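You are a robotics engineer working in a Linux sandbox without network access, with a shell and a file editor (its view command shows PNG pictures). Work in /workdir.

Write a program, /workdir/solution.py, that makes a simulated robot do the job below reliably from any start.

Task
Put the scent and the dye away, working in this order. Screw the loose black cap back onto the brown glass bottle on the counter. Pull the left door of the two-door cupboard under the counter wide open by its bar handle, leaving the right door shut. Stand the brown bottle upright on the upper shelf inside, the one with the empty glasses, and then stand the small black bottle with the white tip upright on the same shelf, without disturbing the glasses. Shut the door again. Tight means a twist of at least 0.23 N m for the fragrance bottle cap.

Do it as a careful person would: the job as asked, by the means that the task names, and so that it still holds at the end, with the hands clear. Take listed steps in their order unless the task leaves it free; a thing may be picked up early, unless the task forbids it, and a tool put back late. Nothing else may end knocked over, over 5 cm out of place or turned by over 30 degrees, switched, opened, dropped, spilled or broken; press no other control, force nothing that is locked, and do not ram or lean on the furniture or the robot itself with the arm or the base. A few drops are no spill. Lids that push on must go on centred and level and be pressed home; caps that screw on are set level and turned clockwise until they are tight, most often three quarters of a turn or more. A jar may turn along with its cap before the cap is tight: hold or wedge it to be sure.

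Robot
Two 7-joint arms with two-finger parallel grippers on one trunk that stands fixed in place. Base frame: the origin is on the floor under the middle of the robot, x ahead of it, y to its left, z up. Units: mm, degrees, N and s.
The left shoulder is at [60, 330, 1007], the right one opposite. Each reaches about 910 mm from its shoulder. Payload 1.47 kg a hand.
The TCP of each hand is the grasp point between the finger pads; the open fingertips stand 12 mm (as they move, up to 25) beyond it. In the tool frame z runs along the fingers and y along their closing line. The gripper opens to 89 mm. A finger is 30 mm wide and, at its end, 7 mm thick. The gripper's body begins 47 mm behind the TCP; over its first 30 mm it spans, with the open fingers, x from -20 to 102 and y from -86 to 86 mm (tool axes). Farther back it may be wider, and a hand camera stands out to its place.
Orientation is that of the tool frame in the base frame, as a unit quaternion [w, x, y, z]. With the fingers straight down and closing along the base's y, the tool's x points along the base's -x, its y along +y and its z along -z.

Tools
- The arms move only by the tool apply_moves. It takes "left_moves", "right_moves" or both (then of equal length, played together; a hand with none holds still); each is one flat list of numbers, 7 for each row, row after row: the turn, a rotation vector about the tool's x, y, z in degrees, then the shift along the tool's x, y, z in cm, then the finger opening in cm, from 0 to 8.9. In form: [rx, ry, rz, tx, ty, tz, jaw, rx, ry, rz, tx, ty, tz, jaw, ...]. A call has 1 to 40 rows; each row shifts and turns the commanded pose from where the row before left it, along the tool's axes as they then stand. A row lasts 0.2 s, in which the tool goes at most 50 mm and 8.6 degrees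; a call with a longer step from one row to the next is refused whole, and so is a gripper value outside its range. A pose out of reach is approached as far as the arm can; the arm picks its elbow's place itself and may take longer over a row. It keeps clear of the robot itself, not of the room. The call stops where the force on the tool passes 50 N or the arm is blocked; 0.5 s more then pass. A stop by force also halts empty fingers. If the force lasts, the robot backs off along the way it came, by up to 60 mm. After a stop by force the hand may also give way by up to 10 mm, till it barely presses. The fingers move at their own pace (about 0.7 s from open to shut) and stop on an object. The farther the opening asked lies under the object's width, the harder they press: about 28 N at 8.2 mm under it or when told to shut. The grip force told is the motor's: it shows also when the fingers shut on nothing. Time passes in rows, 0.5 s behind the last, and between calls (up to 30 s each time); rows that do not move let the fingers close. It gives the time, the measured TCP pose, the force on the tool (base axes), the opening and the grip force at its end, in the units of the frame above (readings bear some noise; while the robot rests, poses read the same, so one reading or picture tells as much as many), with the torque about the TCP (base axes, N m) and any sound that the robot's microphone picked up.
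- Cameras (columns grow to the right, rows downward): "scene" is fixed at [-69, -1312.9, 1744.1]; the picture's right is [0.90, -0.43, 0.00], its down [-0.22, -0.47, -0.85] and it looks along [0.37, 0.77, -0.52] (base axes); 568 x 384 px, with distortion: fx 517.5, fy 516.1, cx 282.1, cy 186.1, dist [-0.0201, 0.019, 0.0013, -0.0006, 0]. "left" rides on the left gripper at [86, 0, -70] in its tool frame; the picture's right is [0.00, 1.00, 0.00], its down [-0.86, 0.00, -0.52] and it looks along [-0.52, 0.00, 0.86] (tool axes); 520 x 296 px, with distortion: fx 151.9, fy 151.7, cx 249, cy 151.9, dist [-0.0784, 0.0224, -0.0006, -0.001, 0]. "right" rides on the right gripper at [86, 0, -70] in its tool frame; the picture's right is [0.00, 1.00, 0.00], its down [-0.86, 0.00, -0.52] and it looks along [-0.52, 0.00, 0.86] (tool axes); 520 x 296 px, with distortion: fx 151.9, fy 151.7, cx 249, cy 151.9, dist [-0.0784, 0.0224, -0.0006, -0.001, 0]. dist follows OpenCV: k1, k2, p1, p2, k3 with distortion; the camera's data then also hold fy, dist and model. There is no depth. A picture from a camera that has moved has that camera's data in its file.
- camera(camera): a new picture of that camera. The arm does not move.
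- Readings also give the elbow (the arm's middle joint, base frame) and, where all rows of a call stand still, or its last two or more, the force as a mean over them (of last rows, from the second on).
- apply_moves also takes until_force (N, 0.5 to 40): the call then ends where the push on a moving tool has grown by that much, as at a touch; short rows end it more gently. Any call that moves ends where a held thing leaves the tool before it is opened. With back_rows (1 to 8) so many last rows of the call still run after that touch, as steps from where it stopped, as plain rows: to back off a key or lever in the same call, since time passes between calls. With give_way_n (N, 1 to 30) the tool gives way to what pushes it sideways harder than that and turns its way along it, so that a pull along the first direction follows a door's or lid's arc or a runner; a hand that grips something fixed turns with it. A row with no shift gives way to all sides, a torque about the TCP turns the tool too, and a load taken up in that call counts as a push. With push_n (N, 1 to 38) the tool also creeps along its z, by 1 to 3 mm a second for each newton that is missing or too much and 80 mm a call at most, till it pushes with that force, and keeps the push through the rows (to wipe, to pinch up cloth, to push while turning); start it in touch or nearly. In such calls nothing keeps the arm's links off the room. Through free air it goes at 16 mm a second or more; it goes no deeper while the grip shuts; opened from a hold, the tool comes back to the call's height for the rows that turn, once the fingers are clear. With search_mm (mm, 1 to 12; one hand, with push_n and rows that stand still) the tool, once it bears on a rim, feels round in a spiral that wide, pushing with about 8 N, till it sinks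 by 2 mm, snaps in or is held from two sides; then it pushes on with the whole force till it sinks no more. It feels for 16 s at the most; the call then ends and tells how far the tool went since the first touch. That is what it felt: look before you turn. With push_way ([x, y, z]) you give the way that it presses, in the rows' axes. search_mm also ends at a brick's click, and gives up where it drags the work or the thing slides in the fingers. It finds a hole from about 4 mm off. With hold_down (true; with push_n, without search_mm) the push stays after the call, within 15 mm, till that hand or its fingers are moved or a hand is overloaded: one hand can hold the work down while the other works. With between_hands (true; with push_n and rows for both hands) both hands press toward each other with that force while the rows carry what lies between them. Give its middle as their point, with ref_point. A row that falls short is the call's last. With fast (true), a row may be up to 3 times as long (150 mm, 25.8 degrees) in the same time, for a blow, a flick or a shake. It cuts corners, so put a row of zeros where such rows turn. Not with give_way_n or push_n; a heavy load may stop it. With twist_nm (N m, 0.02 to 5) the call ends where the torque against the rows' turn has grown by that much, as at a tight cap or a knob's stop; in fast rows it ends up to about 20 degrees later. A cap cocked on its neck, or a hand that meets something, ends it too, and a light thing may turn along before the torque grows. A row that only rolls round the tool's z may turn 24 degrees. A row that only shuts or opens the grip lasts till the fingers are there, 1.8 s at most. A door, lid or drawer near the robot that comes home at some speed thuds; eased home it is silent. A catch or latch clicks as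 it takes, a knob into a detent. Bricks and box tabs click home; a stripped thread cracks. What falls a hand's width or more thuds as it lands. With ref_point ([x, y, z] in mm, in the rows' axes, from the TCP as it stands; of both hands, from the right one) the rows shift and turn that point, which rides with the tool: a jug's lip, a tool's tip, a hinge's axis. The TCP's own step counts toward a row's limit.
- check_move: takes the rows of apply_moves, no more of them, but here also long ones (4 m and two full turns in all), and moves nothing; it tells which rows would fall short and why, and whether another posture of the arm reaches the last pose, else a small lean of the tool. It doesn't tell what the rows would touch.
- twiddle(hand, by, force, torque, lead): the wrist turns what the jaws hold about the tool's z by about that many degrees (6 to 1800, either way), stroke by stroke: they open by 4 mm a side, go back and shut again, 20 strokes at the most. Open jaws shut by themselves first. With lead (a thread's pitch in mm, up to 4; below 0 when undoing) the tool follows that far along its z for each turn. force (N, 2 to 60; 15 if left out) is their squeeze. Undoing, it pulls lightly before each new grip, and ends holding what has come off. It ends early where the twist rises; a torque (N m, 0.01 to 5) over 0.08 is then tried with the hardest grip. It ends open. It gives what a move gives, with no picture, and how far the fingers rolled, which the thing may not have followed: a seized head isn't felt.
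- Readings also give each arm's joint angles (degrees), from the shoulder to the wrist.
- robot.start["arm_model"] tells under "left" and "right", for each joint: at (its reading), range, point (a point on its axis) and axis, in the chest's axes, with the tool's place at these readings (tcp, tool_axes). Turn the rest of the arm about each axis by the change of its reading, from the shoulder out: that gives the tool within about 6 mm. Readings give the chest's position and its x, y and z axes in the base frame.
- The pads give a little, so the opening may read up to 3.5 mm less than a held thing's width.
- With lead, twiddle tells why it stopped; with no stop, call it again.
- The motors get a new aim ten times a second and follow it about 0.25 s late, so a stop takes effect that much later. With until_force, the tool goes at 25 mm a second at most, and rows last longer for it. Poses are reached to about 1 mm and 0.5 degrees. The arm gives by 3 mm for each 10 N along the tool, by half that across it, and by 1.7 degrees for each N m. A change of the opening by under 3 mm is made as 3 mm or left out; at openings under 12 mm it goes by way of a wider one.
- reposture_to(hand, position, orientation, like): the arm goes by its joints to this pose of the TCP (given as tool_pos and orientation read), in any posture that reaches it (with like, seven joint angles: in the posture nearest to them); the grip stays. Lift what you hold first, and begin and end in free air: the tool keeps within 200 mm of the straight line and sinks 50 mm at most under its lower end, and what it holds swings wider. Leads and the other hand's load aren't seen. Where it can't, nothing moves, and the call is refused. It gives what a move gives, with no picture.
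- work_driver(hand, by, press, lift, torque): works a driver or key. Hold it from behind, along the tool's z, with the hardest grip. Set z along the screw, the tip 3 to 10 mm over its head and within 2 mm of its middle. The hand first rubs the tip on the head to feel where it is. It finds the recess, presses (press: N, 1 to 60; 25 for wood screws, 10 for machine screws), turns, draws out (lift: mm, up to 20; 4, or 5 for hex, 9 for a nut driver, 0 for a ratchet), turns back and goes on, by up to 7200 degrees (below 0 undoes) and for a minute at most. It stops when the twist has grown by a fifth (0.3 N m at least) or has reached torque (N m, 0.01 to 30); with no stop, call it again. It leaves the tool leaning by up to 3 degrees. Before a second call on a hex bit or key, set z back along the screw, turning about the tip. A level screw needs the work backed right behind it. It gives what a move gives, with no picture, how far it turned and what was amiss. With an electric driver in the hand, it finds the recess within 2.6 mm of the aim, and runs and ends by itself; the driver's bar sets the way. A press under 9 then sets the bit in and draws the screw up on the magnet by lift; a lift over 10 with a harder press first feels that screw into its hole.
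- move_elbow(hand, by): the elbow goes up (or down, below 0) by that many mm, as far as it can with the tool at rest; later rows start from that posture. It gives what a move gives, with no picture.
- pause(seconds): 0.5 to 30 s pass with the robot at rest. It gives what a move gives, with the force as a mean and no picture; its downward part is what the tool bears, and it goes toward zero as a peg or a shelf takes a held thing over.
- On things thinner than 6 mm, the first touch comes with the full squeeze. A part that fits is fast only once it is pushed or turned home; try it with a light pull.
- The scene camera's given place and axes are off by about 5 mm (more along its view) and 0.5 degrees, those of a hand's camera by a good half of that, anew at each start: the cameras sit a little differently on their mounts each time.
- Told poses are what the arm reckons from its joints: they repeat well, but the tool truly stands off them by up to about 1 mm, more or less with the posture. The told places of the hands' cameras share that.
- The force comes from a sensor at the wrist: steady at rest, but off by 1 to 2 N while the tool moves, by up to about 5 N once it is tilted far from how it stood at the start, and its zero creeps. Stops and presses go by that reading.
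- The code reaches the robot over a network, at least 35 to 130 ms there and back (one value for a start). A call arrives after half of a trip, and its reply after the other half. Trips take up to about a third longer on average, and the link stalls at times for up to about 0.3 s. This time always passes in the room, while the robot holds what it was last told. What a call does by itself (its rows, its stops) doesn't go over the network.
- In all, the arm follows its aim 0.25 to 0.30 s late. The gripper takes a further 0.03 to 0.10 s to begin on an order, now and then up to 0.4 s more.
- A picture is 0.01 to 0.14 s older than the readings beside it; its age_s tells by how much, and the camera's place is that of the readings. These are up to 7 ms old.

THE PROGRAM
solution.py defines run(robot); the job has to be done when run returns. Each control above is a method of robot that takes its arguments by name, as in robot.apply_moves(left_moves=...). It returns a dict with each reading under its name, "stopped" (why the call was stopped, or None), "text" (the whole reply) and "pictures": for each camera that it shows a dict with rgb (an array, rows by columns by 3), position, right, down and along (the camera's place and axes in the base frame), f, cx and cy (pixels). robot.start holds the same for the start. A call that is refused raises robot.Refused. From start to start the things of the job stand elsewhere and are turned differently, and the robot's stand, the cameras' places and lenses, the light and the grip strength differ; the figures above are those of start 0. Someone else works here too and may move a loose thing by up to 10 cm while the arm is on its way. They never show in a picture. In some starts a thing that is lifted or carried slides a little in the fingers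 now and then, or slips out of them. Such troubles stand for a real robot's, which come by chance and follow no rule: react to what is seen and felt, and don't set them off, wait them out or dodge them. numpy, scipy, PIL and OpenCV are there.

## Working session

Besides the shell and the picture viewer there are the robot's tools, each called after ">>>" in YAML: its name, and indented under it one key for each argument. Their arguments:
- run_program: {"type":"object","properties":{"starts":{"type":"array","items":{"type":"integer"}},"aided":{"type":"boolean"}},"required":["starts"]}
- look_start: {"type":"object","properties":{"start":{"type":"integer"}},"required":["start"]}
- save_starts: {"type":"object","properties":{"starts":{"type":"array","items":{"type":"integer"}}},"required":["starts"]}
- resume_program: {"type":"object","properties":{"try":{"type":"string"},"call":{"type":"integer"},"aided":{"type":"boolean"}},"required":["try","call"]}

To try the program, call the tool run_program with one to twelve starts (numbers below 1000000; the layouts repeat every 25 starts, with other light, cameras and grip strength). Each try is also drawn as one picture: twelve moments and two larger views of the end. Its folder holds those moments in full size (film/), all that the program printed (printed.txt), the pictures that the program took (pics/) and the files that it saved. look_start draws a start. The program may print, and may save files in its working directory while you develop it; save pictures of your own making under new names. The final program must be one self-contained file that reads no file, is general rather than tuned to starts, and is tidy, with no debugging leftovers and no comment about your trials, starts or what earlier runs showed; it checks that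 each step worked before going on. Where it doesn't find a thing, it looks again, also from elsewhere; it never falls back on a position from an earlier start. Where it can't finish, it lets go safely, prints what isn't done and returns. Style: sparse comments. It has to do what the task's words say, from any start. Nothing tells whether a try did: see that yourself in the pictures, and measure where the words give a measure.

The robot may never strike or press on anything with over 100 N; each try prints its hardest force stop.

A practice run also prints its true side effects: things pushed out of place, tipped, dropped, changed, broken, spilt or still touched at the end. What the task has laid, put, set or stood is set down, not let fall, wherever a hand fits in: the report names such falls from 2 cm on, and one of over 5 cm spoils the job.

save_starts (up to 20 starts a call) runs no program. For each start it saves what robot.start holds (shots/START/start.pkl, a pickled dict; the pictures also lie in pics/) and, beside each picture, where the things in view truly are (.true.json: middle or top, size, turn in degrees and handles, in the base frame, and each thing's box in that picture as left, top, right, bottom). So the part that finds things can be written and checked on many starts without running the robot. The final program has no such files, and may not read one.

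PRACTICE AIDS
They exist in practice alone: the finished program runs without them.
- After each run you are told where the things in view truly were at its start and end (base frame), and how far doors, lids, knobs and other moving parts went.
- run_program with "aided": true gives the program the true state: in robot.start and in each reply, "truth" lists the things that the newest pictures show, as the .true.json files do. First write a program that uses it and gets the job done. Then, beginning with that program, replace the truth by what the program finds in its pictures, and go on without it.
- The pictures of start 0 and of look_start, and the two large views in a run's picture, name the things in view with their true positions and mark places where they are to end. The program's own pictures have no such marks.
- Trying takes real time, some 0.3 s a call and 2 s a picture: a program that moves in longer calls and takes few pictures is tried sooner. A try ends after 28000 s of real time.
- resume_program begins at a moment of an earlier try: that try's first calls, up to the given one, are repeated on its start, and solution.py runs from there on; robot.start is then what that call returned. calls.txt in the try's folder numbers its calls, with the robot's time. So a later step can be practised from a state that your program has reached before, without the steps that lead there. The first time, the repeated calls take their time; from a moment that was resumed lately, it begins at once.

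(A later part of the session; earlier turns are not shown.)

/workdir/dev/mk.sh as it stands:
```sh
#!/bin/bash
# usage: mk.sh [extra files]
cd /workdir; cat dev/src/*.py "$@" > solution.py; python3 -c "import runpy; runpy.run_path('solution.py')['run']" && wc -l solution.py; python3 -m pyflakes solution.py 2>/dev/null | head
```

```bash
cd /workdir; dev/mk.sh dev/dbg.py; export OMP_NUM_THREADS=1 OPENBLAS_NUM_THREADS=1; timeout 500 python3 dev/mock.py 4 17 2>&1 | tail -8; cat dev/dbg.py
```

```text
2172 solution.py
4 Done.  sim 208 calls 105 rep 6 pics 26 door 88/0 gap (2.3, 44, 1) lean 0 cpu 99 [0] fetch-bottle [66] [27] [49] [22] [23] [21]
17 Done.  sim 245 calls 122 rep 12 pics 31 door 88/0 gap (9.5, 104, 0) lean 23 cpu 91 [0] to set the bottle down:4.5 fetch-bottle [66] to set the bottle down:5.8 [52] [32] to the bottle:4.9 [38] to the dye:5.0 [24] [33]


import pickle, time
np.set_printoptions(precision=1, suppress=True, linewidth=220)
def extra_text(r): return [l for l in r['text'].split('\n') if l and not l.startswith(('left_','right_','chest','time_s','right joints','left joints'))]
_call = Body.call
def _logged(self, tool, **k):
    t = time.time()
    self.n = getattr(self, 'n', 0) + 1
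    try:
        out = _call(self, tool, **k)
    except Trouble as e:
        print('   #', self.n, tool, 'REFUSED', e); raise
    r = self.now
    h = k.get('hand') or ('left' if 'left_moves' in k else 'right' if 'right_moves' in k else getattr(self, 'lasthand', 'right'))
    self.lasthand = h
    kk = {a: b for a, b in k.items() if a not in ('left_moves', 'right_moves', 'hand', 'position', 'orientation', 'like')}
    n = len(k.get(h + '_moves', [])) // 7
    dev = ' dev %.1f' % np.abs(np.array(k['like']) - r[h + '_joint angles']).max() if 'like' in k else ''
    if VERBOSE: print(f"   #{self.n} t{r['time_s']} {tool[:6]} {h[0]}{n or ''} {kk or ''}{dev} p{r[h+'_tool_pos']} F{r[h+'_force']} T{r[h+'_wrist_torque']} w{r[h+'_gripper_width']}/{r[h+'_grip_force']:.0f}", (r['stopped'] or '')[:70], *[l[:150] for l in extra_text(r) if l != r['stopped']][:3])
    return out
Body.call = _logged
VERBOSE = True
def truth(b, cam='scene', key='fragr'):
    b.n = getattr(b, 'n', 0) + 1
    r = b.robot.camera(camera=cam)
    print('   truth', [(t['name'][:5] + t['name'][-3:], t['centre'], t.get('yaw'), t.get('tilt')) for t in r.get('truth', []) if key in t['name']])
    return {t['name']: t for t in r.get('truth', [])}
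def settle(b, h, pose, n=2):
    for k in range(n):
        if np.linalg.norm(b.pose(h)[0] - pose[0]) > .15: b.move(h, [pose], 20)
def meet(a, c):
    A = np.array([a[1][:2, 1], c[1][:2, 1]])
    return np.linalg.solve(A, [A[0] @ a[0][:2], A[1] @ c[0][:2]])
_look, _approach, _survey, _down, _view = Job.look, Job.approach, Job.survey, Job.set_down, Job.view
def _places(self): return {n: f.round(1)[:2].tolist() for n, f in self.things.items()}
def _look2(self, hand, wanted, again=True):
    try: return _look(self, hand, wanted, again)
    finally: print('   look', self.body.n, wanted, _places(self))
def _survey2(self, pictures=None):
    try: return _survey(self, pictures)
    finally: print('   survey', self.cupboard and (self.cupboard.hinge, round(float(self.cupboard.yaw), 1)), _places(self))
def _approach2(self, plans, purpose):
    p = _approach(self, plans, purpose)
    print(f'  > {p.hand} {purpose} n{len(plans)} cost {p.cost:.1f} lead {bool(p.lead)} tag {np.round(p.tag) if p.tag is not None else ""} q {np.degrees(p.joints[0]).round()} dev {np.degrees(np.abs(self.body.joints(p.hand) - p.joints[0]).max()):.1f}')
    return p
_fit = View.fit_outline
def _fit2(self, shape, *a):
    x, share = _fit(self, shape, *a)
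    print('   fit', shape, x, round(float(share), 2))
    return x, share
View.fit_outline = _fit2
def _view2(self, camera, pictures=None):
    if not pictures:
        self.body.n = getattr(self.body, 'n', 0) + 1
        r = self.body.robot.camera(camera=camera); pictures = r['pictures']
        short = {'lemon fragrance bottle': 'B', 'fragrance bottle cap': 'C', 'dye bottle': 'D'}
        if 'truth' in r: print('    true', camera[0], *[f"{short[t['name']]}{[int(x) for x in t['centre']]}/{t.get('tilt')}" for t in r['truth'] if t['name'] in short])
    return _view(self, camera, pictures)
Job.look, Job.approach, Job.survey, Job.view = _look2, _approach2, _survey2, _view2
_run = run
def run(robot):
    import sys, io
    class Tee:
        def __init__(s): s.log = open('log.txt', 'w'); s.out = sys.stdout; s.buf = ''
        def write(s, t):
            s.log.write(t); s.log.flush(); s.buf += t
            while '\n' in s.buf:
                l, s.buf = s.buf.split('\n', 1)
                if not l.startswith('  '): s.out.write(l + '\n')
        def flush(s): s.out.flush()
    sys.stdout = Tee()
    short = {'lemon fragrance bottle': 'B', 'fragrance bottle cap': 'C', 'dye bottle': 'D'}
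    if 'truth' in robot.start: print('    true 0', *[f"{short[t['name']]}{[int(x) for x in t['centre']]}/{t.get('tilt')}" for t in robot.start['truth'] if t['name'] in short])
    _run(robot)
MODEL = {'left': {'at': [51.9, -19.96, -15.7, 94.14, -5.48, 105.12, -144.34], 'range': [[-175.0, 175.0], [-116.0, 118.0], [-175.0, 175.0], [-3.0, 181.0], [-175.0, 175.0], [-95.0, 178.0], [-175.0, 175.0]], 'point': [[60.0, 330.0, 0.0], [60.0, 330.0, 0.0], [-1.7, 408.7, 275.4], [38.8, 380.1, 292.6], [295.5, 205.0, 456.2], [295.5, 205.0, 456.2], [357.1, 160.7, 359.1]], 'axis': [[0.0, 0.0, -1.0], [0.787, 0.617, 0.0], [0.2107, -0.2687, -0.9399], [0.6007, 0.7941, -0.0924], [-0.7844, 0.5631, -0.26], [0.5832, 0.8123, -0.0002], [0.0009, -0.0004, 1.0]], 'slides': [False, False, False, False, False, False, False], 'tcp': [357.0, 160.7, 209.3], 'tool_axes': [[-1.0, 0.0003, 0.0009], [0.0003, 1.0, 0.0004], [-0.0009, 0.0004, -1.0]]}, 'right': {'at': [65.69, -24.05, -24.82, 95.97, -10.21, 105.78, -140.08], 'range': [[-175.0, 175.0], [-116.0, 118.0], [-175.0, 175.0], [-3.0, 181.0], [-175.0, 175.0], [-95.0, 178.0], [-175.0, 175.0]], 'point': [[60.0, -330.0, 0.0], [60.0, -330.0, 0.0], [10.8, -438.8, 267.6], [48.8, -408.2, 287.0], [294.2, -220.5, 453.9], [294.2, -220.5, 453.9], [352.5, -171.6, 356.9]], 'axis': [[0.0, 0.0, 1.0], [-0.9113, 0.4117, 0.0], [-0.1678, -0.3714, 0.9132], [-0.6694, 0.723, 0.171], [0.7373, 0.618, 0.273], [-0.6425, 0.7663, 0.0005], [0.0005, 0.0011, -1.0]], 'slides': [False, False, False, False, False, False, False], 'tcp': [352.6, -171.4, 207.1], 'tool_axes': [[-1.0, -0.001, -0.0005], [-0.001, 1.0, 0.0011], [0.0005, 0.0011, -1.0]]}}
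def resumed(robot):
    if 'arm_model' not in robot.start: robot.start['arm_model'] = MODEL
    return Body(robot)
```

```bash
cd /workdir; cat dev/src/c_body.py dev/src/d_sight.py
```

```text
class Body:
    """The robot's two arms: readings, moves and pictures."""

    def __init__(self, robot):
        self.robot, self.now = robot, robot.start
        chest = np.array(self.now['chest position'], float)
        self.arms = {hand: Arm(self.now['arm_model'][hand], chest) for hand in HANDS}
        self.jaw = {hand: min(self.width(hand), 89.) for hand in HANDS}

    def call(self, tool, **arguments):
        try:
            self.now = getattr(self.robot, tool)(**arguments)
        except self.robot.Refused as refusal:
            raise Trouble(f'{tool} was refused ({refusal})')
        return self.now['stopped']

    def pose(self, hand):
        w, x, y, z = self.now[hand + '_orientation']
        return np.array(self.now[hand + '_tool_pos'], float), Rotation.from_quat([x, y, z, w]).as_matrix()

    def joints(self, hand):
        return np.radians(self.now[hand + '_joint angles'])

    def force(self, hand):
        return np.array(self.now[hand + '_force'], float)

    def torque(self, hand):
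        return np.array(self.now[hand + '_wrist_torque'], float)

    def width(self, hand):
        return self.now[hand + '_gripper_width']

    def reached(self, hand, place, within=5.):
        return np.linalg.norm(self.pose(hand)[0] - place) < within

    def rows(self, hand, rows, **feel):
        """Play rows of turn (degrees) and shift (mm) in the tool's axes; gives why it stopped, if it did."""
        rows = np.array(rows, float)
        rows = np.c_[rows[:, :3], rows[:, 3:] / 10, np.full(len(rows), self.jaw[hand] / 10)]
        for first in range(0, len(rows), 40):
            if self.call('apply_moves', **{hand + '_moves': rows[first:first + 40].ravel().tolist()}, **feel):
                break
        return self.now['stopped']

    def move(self, hand, poses, step=30., turn=7., aimed=None, **feel):
        """Go along the poses; aimed is the pose last asked for, where a force holds the tool off it."""
        way = [aimed or self.pose(hand)]
        way += spaced(way + list(poses), step, turn)
        return self.rows(hand, [[*Rotation.from_matrix(R0.T @ R1).as_rotvec(degrees=True), *(R0.T @ (p1 - p0))]
                                for (p0, R0), (p1, R1) in zip(way, way[1:])], **feel)

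    def shift(self, hand, by, step=30., **feel):
        p, R = self.pose(hand)
        return self.move(hand, [(p + by, R)], step, **feel)

    def grip(self, hand, jaw):
        self.jaw[hand] = float(np.clip(jaw, 0, 89))
        self.rows(hand, np.zeros((1, 6)))
        return self.width(hand)

    def rest(self, seconds=.5):
        self.call('pause', seconds=seconds)

    def follow(self, hand, path, space):
        """Run along a joint path, by rows where the posture stays near, else by the joints; False if it strays."""
        arm = self.arms[hand]
        P, R = arm.poses(path)
        needed = np.minimum(space.gaps(path), 20) - 6
        at = 0
        while at < len(path) - 1 or np.abs(self.joints(hand) - path[-1]).max() > np.radians(4):
            q, ahead = self.joints(hand), []
            for i in range(at + 1, len(path)):
                q, miss = arm.solve(q, P[i], R[i], 3)
                if miss[0] > 1 or np.abs(q - path[i]).max() > np.radians(9) or arm.agility(q)[0] < .04:
                    break
                ahead.append(q[0])
            clear = (space.gaps(np.array(ahead)) > needed[at + 1:][:len(ahead)]).all(1) if ahead else []
            count = np.argmin(np.r_[clear, 0])
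            if count > 2 or 0 < count == len(path) - 1 - at:
                stopped = self.move(hand, zip(P[at + 1:at + 1 + count], R[at + 1:]), 45, 8)
                at += count
            else:
                last = at == len(path) - 1
                near = np.abs(path[at + 1:] - self.joints(hand)).max(1) < np.radians(13)
                at = min(at + max(np.argmin(np.r_[near, 0]), 1), len(path) - 1)
                x, y, z, w = Rotation.from_matrix(R[at]).as_quat()
                try:
                    stopped = self.call('reposture_to', hand=hand, position=P[at].tolist(), orientation=[w, x, y, z],
                                        like=np.degrees(path[at]).tolist())
                except Trouble:
                    return False
                if last and not stopped:
                    break
            if stopped:
                raise Trouble(f'the {hand} arm was stopped ({stopped})')
            if np.abs(self.joints(hand) - path[at]).max() > np.radians(20) or not self.reached(hand, P[at], 15):
                return False
        return True


# Looks of the things from the foot up: height, radius, and how the part below counts as dark low, dark high, white.
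PROFILE = {'bottle': [(0, 22, 0, 0, 0), (9, 23, 1, 0, 0), (50, 23, .25, 0, 0), (62, 23, .3, 1, 0), (80, 10, .3, 1, 0),
                      (94, 10, 0, .7, 0), (95, 13, 0, 0, 0), (106, 13, 0, 0, 0)],
           'dye': [(0, 13.5, 0, 0, 0), (17, 14, 1, 0, 0), (43, 14, .06, .06, 0), (63, 14, 0, 1, 0), (64, 11, 0, 1, 0),
                   (82, 10, 0, 0, 1), (95, 2, 0, 0, 1)],
           'cap': [(0, 14, 0, 0, 0), (17, 14, 1, 1, 0)]}
SHAPE = {'open bottle': [(0, 22.5), (66, 23.3), (81, 10.8), (100, 10.8), (100.1, 9)],
         'bottle': [(0, 22.5), (66, 23.3), (81, 10.8), (87, 10.8), (87.1, 14), (105, 13.9)],
         'dye': [(0, 13.3), (60.5, 13.8), (63, 11.1), (77.5, 11), (89, 3.7), (96, 2.5)],
         'cap': [(0, 14), (18, 14)]}
CHANCE_FIT = {'bottle': .15, 'dye': .22, 'cap': .47}
CLEAR_OUTLINE = .22
DEEPEST = 390.  # no hand reaches farther in over the counter
CIRCLE = rot_z(np.arange(0, 360, 15))[:, :, 0]


def ramp(x, zero, one):
    return np.clip((x - zero) / (one - zero), 0, 1)


def peak_of(score):
    """Row and column of the highest value, to a fraction of a cell."""
    at = np.array(np.unravel_index(np.argmax(score), score.shape))
    fine = at.astype(float)
    for axis, step in enumerate(np.eye(score.ndim, dtype=int)):
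        if 0 < at[axis] < score.shape[axis] - 1:
            a, b, c = (score[tuple(at + k * step)] for k in (-1, 0, 1))
            fine[axis] += (c - a) / (2 * (2 * b - a - c) + 1e-9)
    return fine


def outline(shape, feet, ups, eye):
    """Both ends of short strokes along the rims and sides of a round thing at each pose, and which the eye sees."""
    z, r = np.array(SHAPE[shape], np.float32).T
    high = ((eye - feet) * ups).sum(1, keepdims=True)
    out = eye - feet - high * ups
    far = np.linalg.norm(out, axis=1, keepdims=True) + 1e-3
    axes = np.stack([out / far, np.cross(ups, out / far), ups], 1).astype(np.float32)
    turn = np.linspace(0, 2 * np.pi, 25)
    lines = [(radius * np.cos(turn), radius * np.sin(turn), height + 0 * far) for height, radius in zip(z, r)]
    for z0, z1, r0, r1 in zip(z, z[1:], r, r[1:]):
        f = np.linspace(0, 1, int((z1 - z0) / 5) + 1)
        cos = (r0 + (r1 - r0) / (z1 - z0) * (high - z0)) / far
        cos[np.abs(cos) >= 1] = np.nan
        radius = r0 + f * (r1 - r0)
        lines += [(radius * cos, radius * side * np.sqrt(1 - cos ** 2), z0 + f * (z1 - z0)) for side in (-1, 1)]
    lines = [np.stack(np.broadcast_arrays(*line), -1).astype(np.float32) for line in lines]
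    a, b = (np.concatenate([line[:, part] for line in lines], 1) for part in (slice(-1), slice(1, None)))
    seen, a, b = np.isfinite(a[..., 0]), np.nan_to_num(a), np.nan_to_num(b)
    way = np.c_[far, 0 * far, high][:, None].astype(np.float32) - (a + b) / 2
    way /= np.linalg.norm(way, axis=2, keepdims=True)
    for step in (2, 6, 15, 30, 55):
        x = (a + b) / 2 + step * way
        seen &= np.hypot(x[..., 0], x[..., 1]) > np.interp(x[..., 2], z, r, 0, 0) - .35
    return feet[:, None] + a @ axes, feet[:, None] + b @ axes, seen


class View:
    """A picture with its camera; `free` marks the pixels that the robot (given as balls) leaves free."""

    def __init__(self, data, balls):
        self.rgb = np.asarray(data['rgb'], np.float32)
        self.at = np.array(data['position'], float)
        self.axes = np.array([data['right'], data['down'], data['along']], float)
        self.lens = np.array([[data['f'], 0, data['cx']], [0, data.get('fy', data['f']), data['cy']], [0, 0, 1.]])
        self.warp = np.array(data.get('dist', np.zeros(5)), float)
        self.size = self.rgb.shape[1::-1]
        w, h = self.size[0] // 2, self.size[1] // 2
        self.sight = self.rays(np.stack(np.meshgrid(np.arange(w), np.arange(h)), -1) * 2 + .5).astype(np.float32)
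        free = np.ones((h, w), np.uint8)
        for *centre, r in balls:
            to = np.array(centre) - self.at
            r += 2.5 + .008 * np.linalg.norm(to)
            if to @ to > (r + 25) ** 2:
                free[self.sight @ to.astype(np.float32) > np.sqrt(to @ to - r * r)] = 0
        self.free = self.enlarged(cv2.morphologyEx(free, cv2.MORPH_OPEN, np.ones((5, 5), np.uint8)))

    def enlarged(self, half):
        return cv2.resize(half.astype(np.float32), self.size, interpolation=cv2.INTER_NEAREST)

    def rays(self, pixels):
        flat = cv2.undistortPointsIter(np.reshape(pixels, (-1, 1, 2)).astype(float), self.lens, self.warp, None, None,
                                       (3, 20, 1e-6))[:, 0]
        way = np.c_[flat, np.ones(len(flat))] @ self.axes
        return (way / np.linalg.norm(way, axis=1)[:, None]).reshape(np.shape(pixels)[:-1] + (3,))

    def on_plane(self, rays, z):
        return self.at + rays * ((z - self.at[2]) / np.minimum(rays[..., 2:], -1e-3))

    def project(self, X):
        c = (X - self.at) @ self.axes.T
        x, y = (np.clip(c[..., i] / np.maximum(c[..., 2], 1e-3), -2.6, 2.6) for i in (0, 1))
        k1, k2, p1, p2, k3 = self.warp
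        r = x * x + y * y
        g = np.maximum(1 + r * (k1 + r * (k2 + r * k3)), .7)
        bent = np.stack([x * g + 2 * p1 * x * y + p2 * (r + 2 * x * x),
                         y * g + 2 * p2 * x * y + p1 * (r + 2 * y * y)], -1)
        return bent * self.lens.diagonal()[:2] + self.lens[:2, 2]

    def sample(self, image, X):
        """The image's values at the points X (rows by columns by 3); zero outside the picture."""
        return cv2.remap(image, self.project(X).astype(np.float32), None, cv2.INTER_LINEAR)

    def brightness(self):
        return np.log(self.rgb.mean(2) + 10)

    def warmth(self):
        """About 1 on wood and 0 on grey or white, whatever the colour of the light."""
        red, _, blue = np.moveaxis(cv2.GaussianBlur(self.rgb, (0, 0), .8), 2, 0)
        lit = (self.free > 0) & (red > np.percentile(red, 40)) & (red < 250)
        warm = red - blue * np.percentile(red[lit] / (blue[lit] + 1), 12)
        return warm / max(np.percentile(warm[lit], 92), 8)

    def region(self, cupboard, z, u, v):
        """Free pixels that look at a level rectangle of the cupboard's frame."""
        p = cupboard.local(self.on_plane(self.sight, z))[..., :2]
        return self.free * self.enlarged(((p > (u[0], v[0])) & (p < (u[1], v[1]))).all(2)) > 0

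    def shades(self, ground):
        """How brown, how black, how much darker and how white each pixel is, against the ground pixels' colour."""
        ratio = self.rgb / np.maximum(np.median(self.rgb[ground], 0), 1)
        percent = np.where(ground, np.clip(ratio[..., 1], 1, 2.5) * 100, 100).astype(np.uint8)
        glare = cv2.medianBlur(percent, 31) / np.float32(100)
        red, green, blue = np.moveaxis(ratio, 2, 0) / glare
        reddish = ramp((red - green) / (red + green + .15), .06, .2)
        brown = ramp(green, .7, .4) * (.25 + .75 * reddish)
        white = ramp(blue / (red + .01), 1.02, 1.12) * ramp(green, .5, .7)
        return brown, ramp(green, .66, .4) * (1 - reddish), ramp(green, .8, .45), white

    def drawn(self, name, foot):
        """The thing's picture in four layers (dark low, dark high, white, all) and the corner of this cut-out."""
        rings = self.project(np.array([foot + z * UP + r * CIRCLE for z, r, *_ in PROFILE[name]]))
        corner = np.floor(rings.min((0, 1))).astype(int) - 8
        w, h = np.minimum(np.ceil(rings.max((0, 1))).astype(int) + 9 - corner, 400)
        layers = np.zeros((3 * h, 3 * w, 4), np.float32)
        for a, b, (_, _, *shade) in zip(rings, rings[1:], PROFILE[name][1:]):
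            outline = cv2.convexHull(np.round((np.vstack([a, b]) - corner) * 3 + 1).astype(np.int32))
            cv2.fillConvexPoly(layers, outline, (*shade, 1))
        return cv2.split(cv2.resize(layers, (w, h), interpolation=cv2.INTER_AREA)), corner

    def hiding(self, name, foot):
        """The pixels that a thing takes up."""
        layers, corner = self.drawn(name, foot)
        return cv2.dilate(cv2.warpAffine(layers[3], np.c_[np.eye(2), corner], self.size), np.ones((3, 3))) > .2

    def beside(self, things, margin):
        """The free pixels that lie clear of the things."""
        taken = sum((self.hiding(name, foot) for name, foot in things.items() if self.shows(foot)), 0 * self.free)
        return self.free * (cv2.dilate(taken, np.ones((margin, margin))) == 0)

    def match(self, name, foot, dark, dim, white, free):
        """Fit a thing that stands about at foot to the shades; gives how well it fits (0 to 1) and its foot."""
        middle = SIZE[name][1] * .4 * UP
        for spread in (1., .3, .1):
            if np.linalg.norm(foot + middle - self.at) < 60 or not self.shows(foot + middle):
                return 0., foot
            (low, high, tip, inside), corner = self.drawn(name, foot)
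            rim = int(np.clip(np.sqrt(inside.sum()) / 6, 4 if name == 'cap' else 3, 6))
            light = tip + cv2.dilate(inside, cv2.getStructuringElement(cv2.MORPH_ELLIPSE, (2 * rim + 1,) * 2)) - inside
            play = int(spread * max(inside.shape) / 2) + 2

            def mean(image, part):
                cut = cv2.warpAffine(image, np.c_[np.eye(2), play - corner], np.add(part.shape[::-1], 2 * play))
                return cv2.matchTemplate(cut, part / (part.sum() + 1e-3), cv2.TM_CCORR)

            parts = [(dark, low), (dark, high), (white, tip)]
            weights = [min(part.sum() / inside.sum(), .15) for _, part in parts]
            score = 1.
            for (shade, part), weight in zip(parts, np.divide(weights, sum(weights))):
                if weight:
                    score *= (np.abs(mean(shade * free, part)) / np.maximum(mean(free, part), .8)) ** weight
            score -= mean(dim * free, light) + np.maximum(.75 - mean(free, light), 0)
            pixel = self.project(foot + middle) + peak_of(score)[::-1] - play
            foot = self.on_plane(self.rays(pixel), foot[2] + middle[2]) - middle
        return float(score.max()), foot

    def edges(self, blur):
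        """The direction of the brightness slope as a doubled angle, about 1 long on a clear edge."""
        light = np.log(cv2.GaussianBlur(self.rgb, (0, 0), blur) + 25)
        dx, dy = (cv2.Sobel(light, -1, *order) / 8 for order in ((1, 0), (0, 1)))
        field = np.stack([(dx * dx - dy * dy).sum(2), (2 * dx * dy).sum(2)], -1)
        return field / (np.linalg.norm(field, axis=2, keepdims=True) + (.1 / blur) ** 2)

    def fit_outline(self, shape, poses, low, high, count):
        """The numbers between low and high for which poses (feet, ups) lays an outline best on edges; and how well."""
        x = RNG.uniform(low, high, (count, len(low)))
        spread = .6 * np.subtract(high, low) / count ** (1 / 3)
        for blur, keep in ((2.2, 60), (1.5, 30), (1., 15), (.7, 10), (.7, 0)):
            a, b, seen = outline(shape, *poses(x), self.at)
            edge = self.sample(self.edges(blur), (a + b) / 2)
            dx, dy = np.moveaxis(self.project(b) - self.project(a), -1, 0)
            length = np.hypot(dx, dy) + 1e-6
            along = (((dy * dy - dx * dx) * edge[..., 0] - 2 * dx * dy * edge[..., 1]) / length * seen).sum(1)
            whole = (length * seen).sum(1) + 1e-3
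            order = np.argsort(-along / whole ** .3)
            best, share = x[order[0]], along[order[0]] / whole[order[0]]
            x = x[order[:keep]]
            x = np.vstack([x, np.clip(RNG.normal(np.repeat(x, 10, 0), spread), low, high)])
            spread *= .6
        return best, share

    def find_upright(self, shape, foot, play):
        """How far off the foot a thing is seen to stand, within play, and how clearly."""
        return self.fit_outline(shape, lambda x: (foot + x, UP + 0 * x), -np.array(play), play, 700)

    def find_lying(self, name, shape, place, play):
        """The middle and the up direction of a thing that lies within play of the place, and how clearly it is seen."""
        radius, height = SIZE[name]

        def poses(x):
            ups = rot_z(x[:, 2])[..., 0]
            return place + x * (1, 1, 0) + radius * UP - height / 2 * ups, ups

        best, share = self.fit_outline(shape, poses, (-play, -play, -200), (play, play, 200), 2500)
        (foot,), (up,) = poses(best[None])
        return foot + height / 2 * up, up, share

    def find_lie(self, name, shape, place, cupboard, others):
        """The middle and the up direction of a thing that has come down near the place among the others, or None."""
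        radius, height = SIZE[name]
        ground = self.region(cupboard, TOP, TOP_U, TOP_V)
        lies = []
        for foot in self.blobs(self.shades(ground)[name != 'bottle'] * self.beside(others, 7), ground, radius):
            if np.linalg.norm((foot - place)[:2]) < 250:
                off, share = self.find_upright(shape, foot, (height / 2, height / 2, 1))
                lies += [(foot + off + height / 2 * UP, UP, share), self.find_lying(name, shape, foot, height / 3)]
        lies = [lie for lie in lies if lie[2] > CHANCE_FIT[name] / 2 + CLEAR_OUTLINE
                and all(np.linalg.norm((lie[0] - foot)[:2]) > 24 for foot in others.values())]
        if not lies:
            return None
        return max(lies, key=lambda lie: lie[2] - np.linalg.norm((lie[0] - place)[:2]) / 1000)[:2]

    def shows_hollow(self, foot):
        """Whether a cap that is seen at a slant has its open end up: its top is even, its hollow is not."""
        top = foot + self.find_upright('cap', foot, (9, 9, 1))[0] + SIZE['cap'][1] * UP
        face = self.sample(self.brightness(), top + np.arange(2, 11, 2)[:, None, None] * CIRCLE)
        return np.ptp(np.percentile(face, (5, 95))) > .62

    def blobs(self, dark, ground, height):
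        """The places on the counter under the largest dark patches, which are taken to lie at that height."""
        _, _, stats, centres = cv2.connectedComponentsWithStats(((dark > .5) & ground).astype(np.uint8))
        return [self.on_plane(self.rays(centres[i]), TOP + height) - height * UP
                for i in 1 + np.argsort(-stats[1:, 4])[:12] if stats[i, 4] > 4]

    def shows(self, points):
        pixels = self.project(points)
        return bool((pixels > 0).all() and (pixels < self.size).all())

    def tells_apart(self, foot, other):
        """Whether the other place, if any, is clearly off the line of sight to the foot."""
        sight = foot - self.at
        return other is None or np.linalg.norm(np.cross(foot - other, sight)) > 14 * np.linalg.norm(sight)

    def sightings(self, names, cupboard, expected=()):
        """For each of the things, the places on the counter where this view shows it, as (fit, foot)."""
        ground = self.region(cupboard, TOP, TOP_U, TOP_V)
        if ground.sum() < 1500:
            return {name: [] for name in names}
        brown, black, dim, white = self.shades(ground)
        found, free = {}, self.free
        for name in (name for name in PROFILE if name in names):
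            dark = brown if name == 'bottle' else black
            fits, guesses = [], self.blobs(dark * free, ground, SIZE[name][1] * .35)
            for foot in guesses + ([expected[name]] if name in expected else []):
                fit, foot = self.match(name, foot, dark, dim if name == 'cap' else (dim + dark) / 2, white, free)
                fit += .17 * (name in expected and np.linalg.norm(foot - expected[name]) < 25)
                if fit > CHANCE_FIT[name] and cupboard.bears(foot, 0) and cupboard.local(foot)[0] < DEEPEST:
                    fits.append((fit, foot))
            found[name] = sorted(fits, key=lambda f: -f[0])
            if fits and found[name][0][0] > CHANCE_FIT[name] + .14:
                free = free * ~self.hiding(name, found[name][0][1])
        return found


def find_cupboard(views):
    """Lay the counter top over the wood seen in the views, then fit its edges; None if it is not there."""
    warmth = [view.warmth() for view in views]
    cells = np.arange(-1800, 1801, 15.)
    grid = np.stack([*np.meshgrid(cells, cells, indexing='ij'), np.full((len(cells),) * 2, TOP - 5)], -1)
    seen = [view.sample(view.free, grid) for view in views]
    wood = sum((ramp(view.sample(warm, grid), .35, .7) - .5) * free for view, warm, free in zip(views, warmth, seen))
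    wood = wood / np.maximum(sum(seen), 1)
    box = np.array([np.ptp(TOP_V), np.ptp(TOP_U)]) // 30 * 2 + 1
    best = (0,)
    for yaw in range(-88, 89, 2):
        turned = cv2.warpAffine(wood, cv2.getRotationMatrix2D(((len(cells) - 1) / 2,) * 2, -yaw, 1), wood.shape)
        inner, outer = (cv2.boxFilter(turned, -1, tuple(map(int, size)), normalize=False, borderType=0)
                        for size in (box, box + 12))
        score = np.where(cells[:, None] > 0, 2 * inner - outer, 0)
        i, j = np.unravel_index(np.argmax(score), score.shape)
        best = max(best, (score[i, j], yaw, cells[i], cells[j]))
    if best[0] < .12 * box.prod():
        return None
    pose = np.array([*(rot_z(best[1]) @ (best[2] - np.mean(TOP_U), best[3] - np.mean(TOP_V), 0))[:2], best[1]])
    for play in (130, 60, 45):
        points, outward, trust = map(np.concatenate, zip(*(
            counter_edge(view, warm, Cupboard(*pose), play) for view, warm in zip(views, warmth))))
        if len(points) < 15:
            return None
        edge = np.where(outward > 0, (TOP_U[1], TOP_V[1], 0), (TOP_U[0], TOP_V[0], 0))

        def misses(x):
            return np.r_[((Cupboard(*x).local(points) - edge) * outward).sum(1) * trust, (x - pose) / 200]

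        pose = optimize.least_squares(misses, pose, loss='soft_l1' if play > 100 else 'cauchy', x_scale=(1, 1, .1)).x
    return Cupboard(*pose)


def counter_edge(view, warmth, cupboard, play):
    """Points where the wood ends, with the outward way (cupboard frame) of their side and the trust in them."""
    found = []
    across = np.linspace(-play, play, 101)
    for axis, side in ((0, 0), (1, 0), (1, 1), (0, 1)):
        limits, out = (TOP_U, TOP_V), np.eye(3)[axis] * (2 * side - 1)
        first, last = limits[1 - axis]
        along = np.arange(first + 20, 170 if axis and side else last - 40, 12 if axis else 20)
        faces = side == 0 and cupboard.local(view.at)[axis] < limits[axis][0]
        P = np.outer(along, np.eye(3)[1 - axis]) + np.eye(3)[axis] * limits[axis][side] + UP * (TOP - TOP_THICK * faces)
        X = cupboard.at(*np.moveaxis(P[:, None] + across[:, None] * out, -1, 0))
        level = view.sample(warmth, X)
        if side:  # the walls shade the wood beside them
            light = view.sample(view.rgb[..., 0], X) + 1
            level *= np.median(light[:, :20], 1, keepdims=True) / light
        for x, w, free in zip(X, level, view.sample(view.free, X).min(1)):
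            inner, outer = np.median(w[:20]), np.median(w[-20:])
            if free > .99 and inner - outer > .3:
                point = x[np.argmax(np.cumsum(w - (inner + outer) / 2))] + (x[1] - x[0]) / 2
                way = point - view.at
                slant = abs(way[2]) / np.hypot(way[2], way @ rot_z(cupboard.yaw) @ out)
                found.append((point, out, slant / (2 + .007 * np.linalg.norm(way))))
    return [np.reshape([f[i] for f in found], shape) for i, shape in enumerate(((-1, 3), (-1, 3), (-1,)))]


def find_things(views, cupboard, names):
    """The feet of those things on the counter that the views agree on."""
    sightings = [view.sightings(names, cupboard) for view in views]
    things = {}
    for name in names:
        best = .08
        for _, foot in (sighting for seen in sightings for sighting in seen[name]):
            support, feet = 0., []
            for view, seen in zip(views, sightings):
                play = max(45, .045 * np.linalg.norm(foot - view.at))
                near = [(fit, other) for fit, other in seen[name] if np.linalg.norm(other - foot) < play]
                if near:
                    support += near[0][0] - CHANCE_FIT[name]
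                    feet.append((near[0][1], near[0][0] / np.linalg.norm(foot - view.at) ** 2))
                elif view.sample(view.free, foot + 10 * UP + 25 * CIRCLE[None]).min() > .5:
                    support -= .12
            if support > best:
                best, things[name] = support, np.average([f for f, _ in feet], 0, [w for _, w in feet])
    return things


def find_clutter(views, cupboard, things):
    """Blocks for all else on the counter: the space through which no view sees bare wood."""
    u, v, levels = np.arange(0, 540, 10.), np.arange(-760, 470, 10.), (8, 35, 65, 100, 160)
    bare, taken = np.zeros((2, len(levels) - 1, len(u), len(v)), bool)
    for view in views:
        ground = view.region(cupboard, TOP, TOP_U, TOP_V)
        if ground.sum() < 1500:
            continue
        light = cv2.GaussianBlur(view.rgb[..., 0], (0, 0), .8) + 1
        tint = view.warmth() / light
        around = cv2.medianBlur(np.where(ground, light - 1, np.median(light[ground])).astype(np.uint8), 61)
        odd = (tint < .72 * np.median(tint[ground])) | (light < .8 * around)
        free = view.beside(things, 11)
        for i, z in enumerate(levels[:-1]):
            X = cupboard.at(u[:, None], v, TOP + z)
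            bare[i] |= view.sample(view.free * ~odd, X) > .9
            taken[i] |= view.sample(free * odd, X) > .5
    solid = taken & ~bare
    footprints = cv2.morphologyEx(solid[0].astype(np.uint8), cv2.MORPH_OPEN, np.ones((3, 3)))
    count, labels = cv2.connectedComponents(footprints)
    blocks = []
    for cells in (labels == k for k in range(1, count)):
        i, j = np.nonzero(cells)
        centre, size, yaw = cv2.minAreaRect(np.c_[u[i], v[j]].astype(np.float32))
        top = levels[np.argmin([(level & cells).sum() > .15 * len(i) for level in solid] + [False])]
        blocks.append(block(cupboard.at(*centre, 0), cupboard.yaw + yaw, np.array(size) / 2, (TOP, TOP + top), 15))
    return blocks


def upright_lines(view, feet, z, offsets):
    """Brightness beside upright lines, by line, piece of height and offset across the view; and which pieces show."""
    to = feet[:, :2] - view.at[:2]
    across = np.c_[to[:, 1], -to[:, 0], np.zeros(len(to))] / np.linalg.norm(to, axis=1)[:, None]
    X = feet[:, None] + np.array(offsets)[:, None] * across[:, None]
    X = (X[:, None] + np.linspace(*z, 24)[:, None, None] * UP).reshape(len(feet), -1, 3)
    light, free = (view.sample(image, X).reshape(len(feet), 4, 6, -1) for image in (view.brightness(), view.free))
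    return light.mean(2), free.min((2, 3)) > .9


def bar_fit(view, feet):
    """How clearly both sides of an upright bar handle show at each of the feet."""
    light, shown = upright_lines(view, feet, (BAR_Z[0] + 6, BAR_Z[1] - 6), (-7.6, -4.4, 4.4, 7.6))
    sides = (np.minimum(np.abs(light[..., 1::2] - light[..., ::2]), .4) * shown[..., None]).sum(1)
    return np.sqrt(sides.prod(1)) / np.maximum(shown.sum(1), 2)


def find_handles(view, cupboard):
    """The cupboard moved sideways till both bars and the gap between the shut doors lie as seen, or None."""
    shifts = np.arange(-80, 80, .5)
    left, right = (cupboard.at(BAR_U, v + shifts, 0) for v in (BAR_V, RIGHT_BAR_V))
    light, shown = upright_lines(view, cupboard.at(0, shifts - DOOR_WIDTH, 0), (560, 850), (-4, 0, 4))
    crack = (np.clip(light[..., ::2].min(2) - light[..., 1], 0, .3) * shown).sum(1) / np.maximum(shown.sum(1), 2)
    score = sum(ndimage.gaussian_filter1d(part, 3) for part in (bar_fit(view, left), bar_fit(view, right), crack))
    if score.max() < .15:
        return None
    return Cupboard(*cupboard.at(0, shifts[np.argmax(score)], 0)[:2], cupboard.yaw)
```

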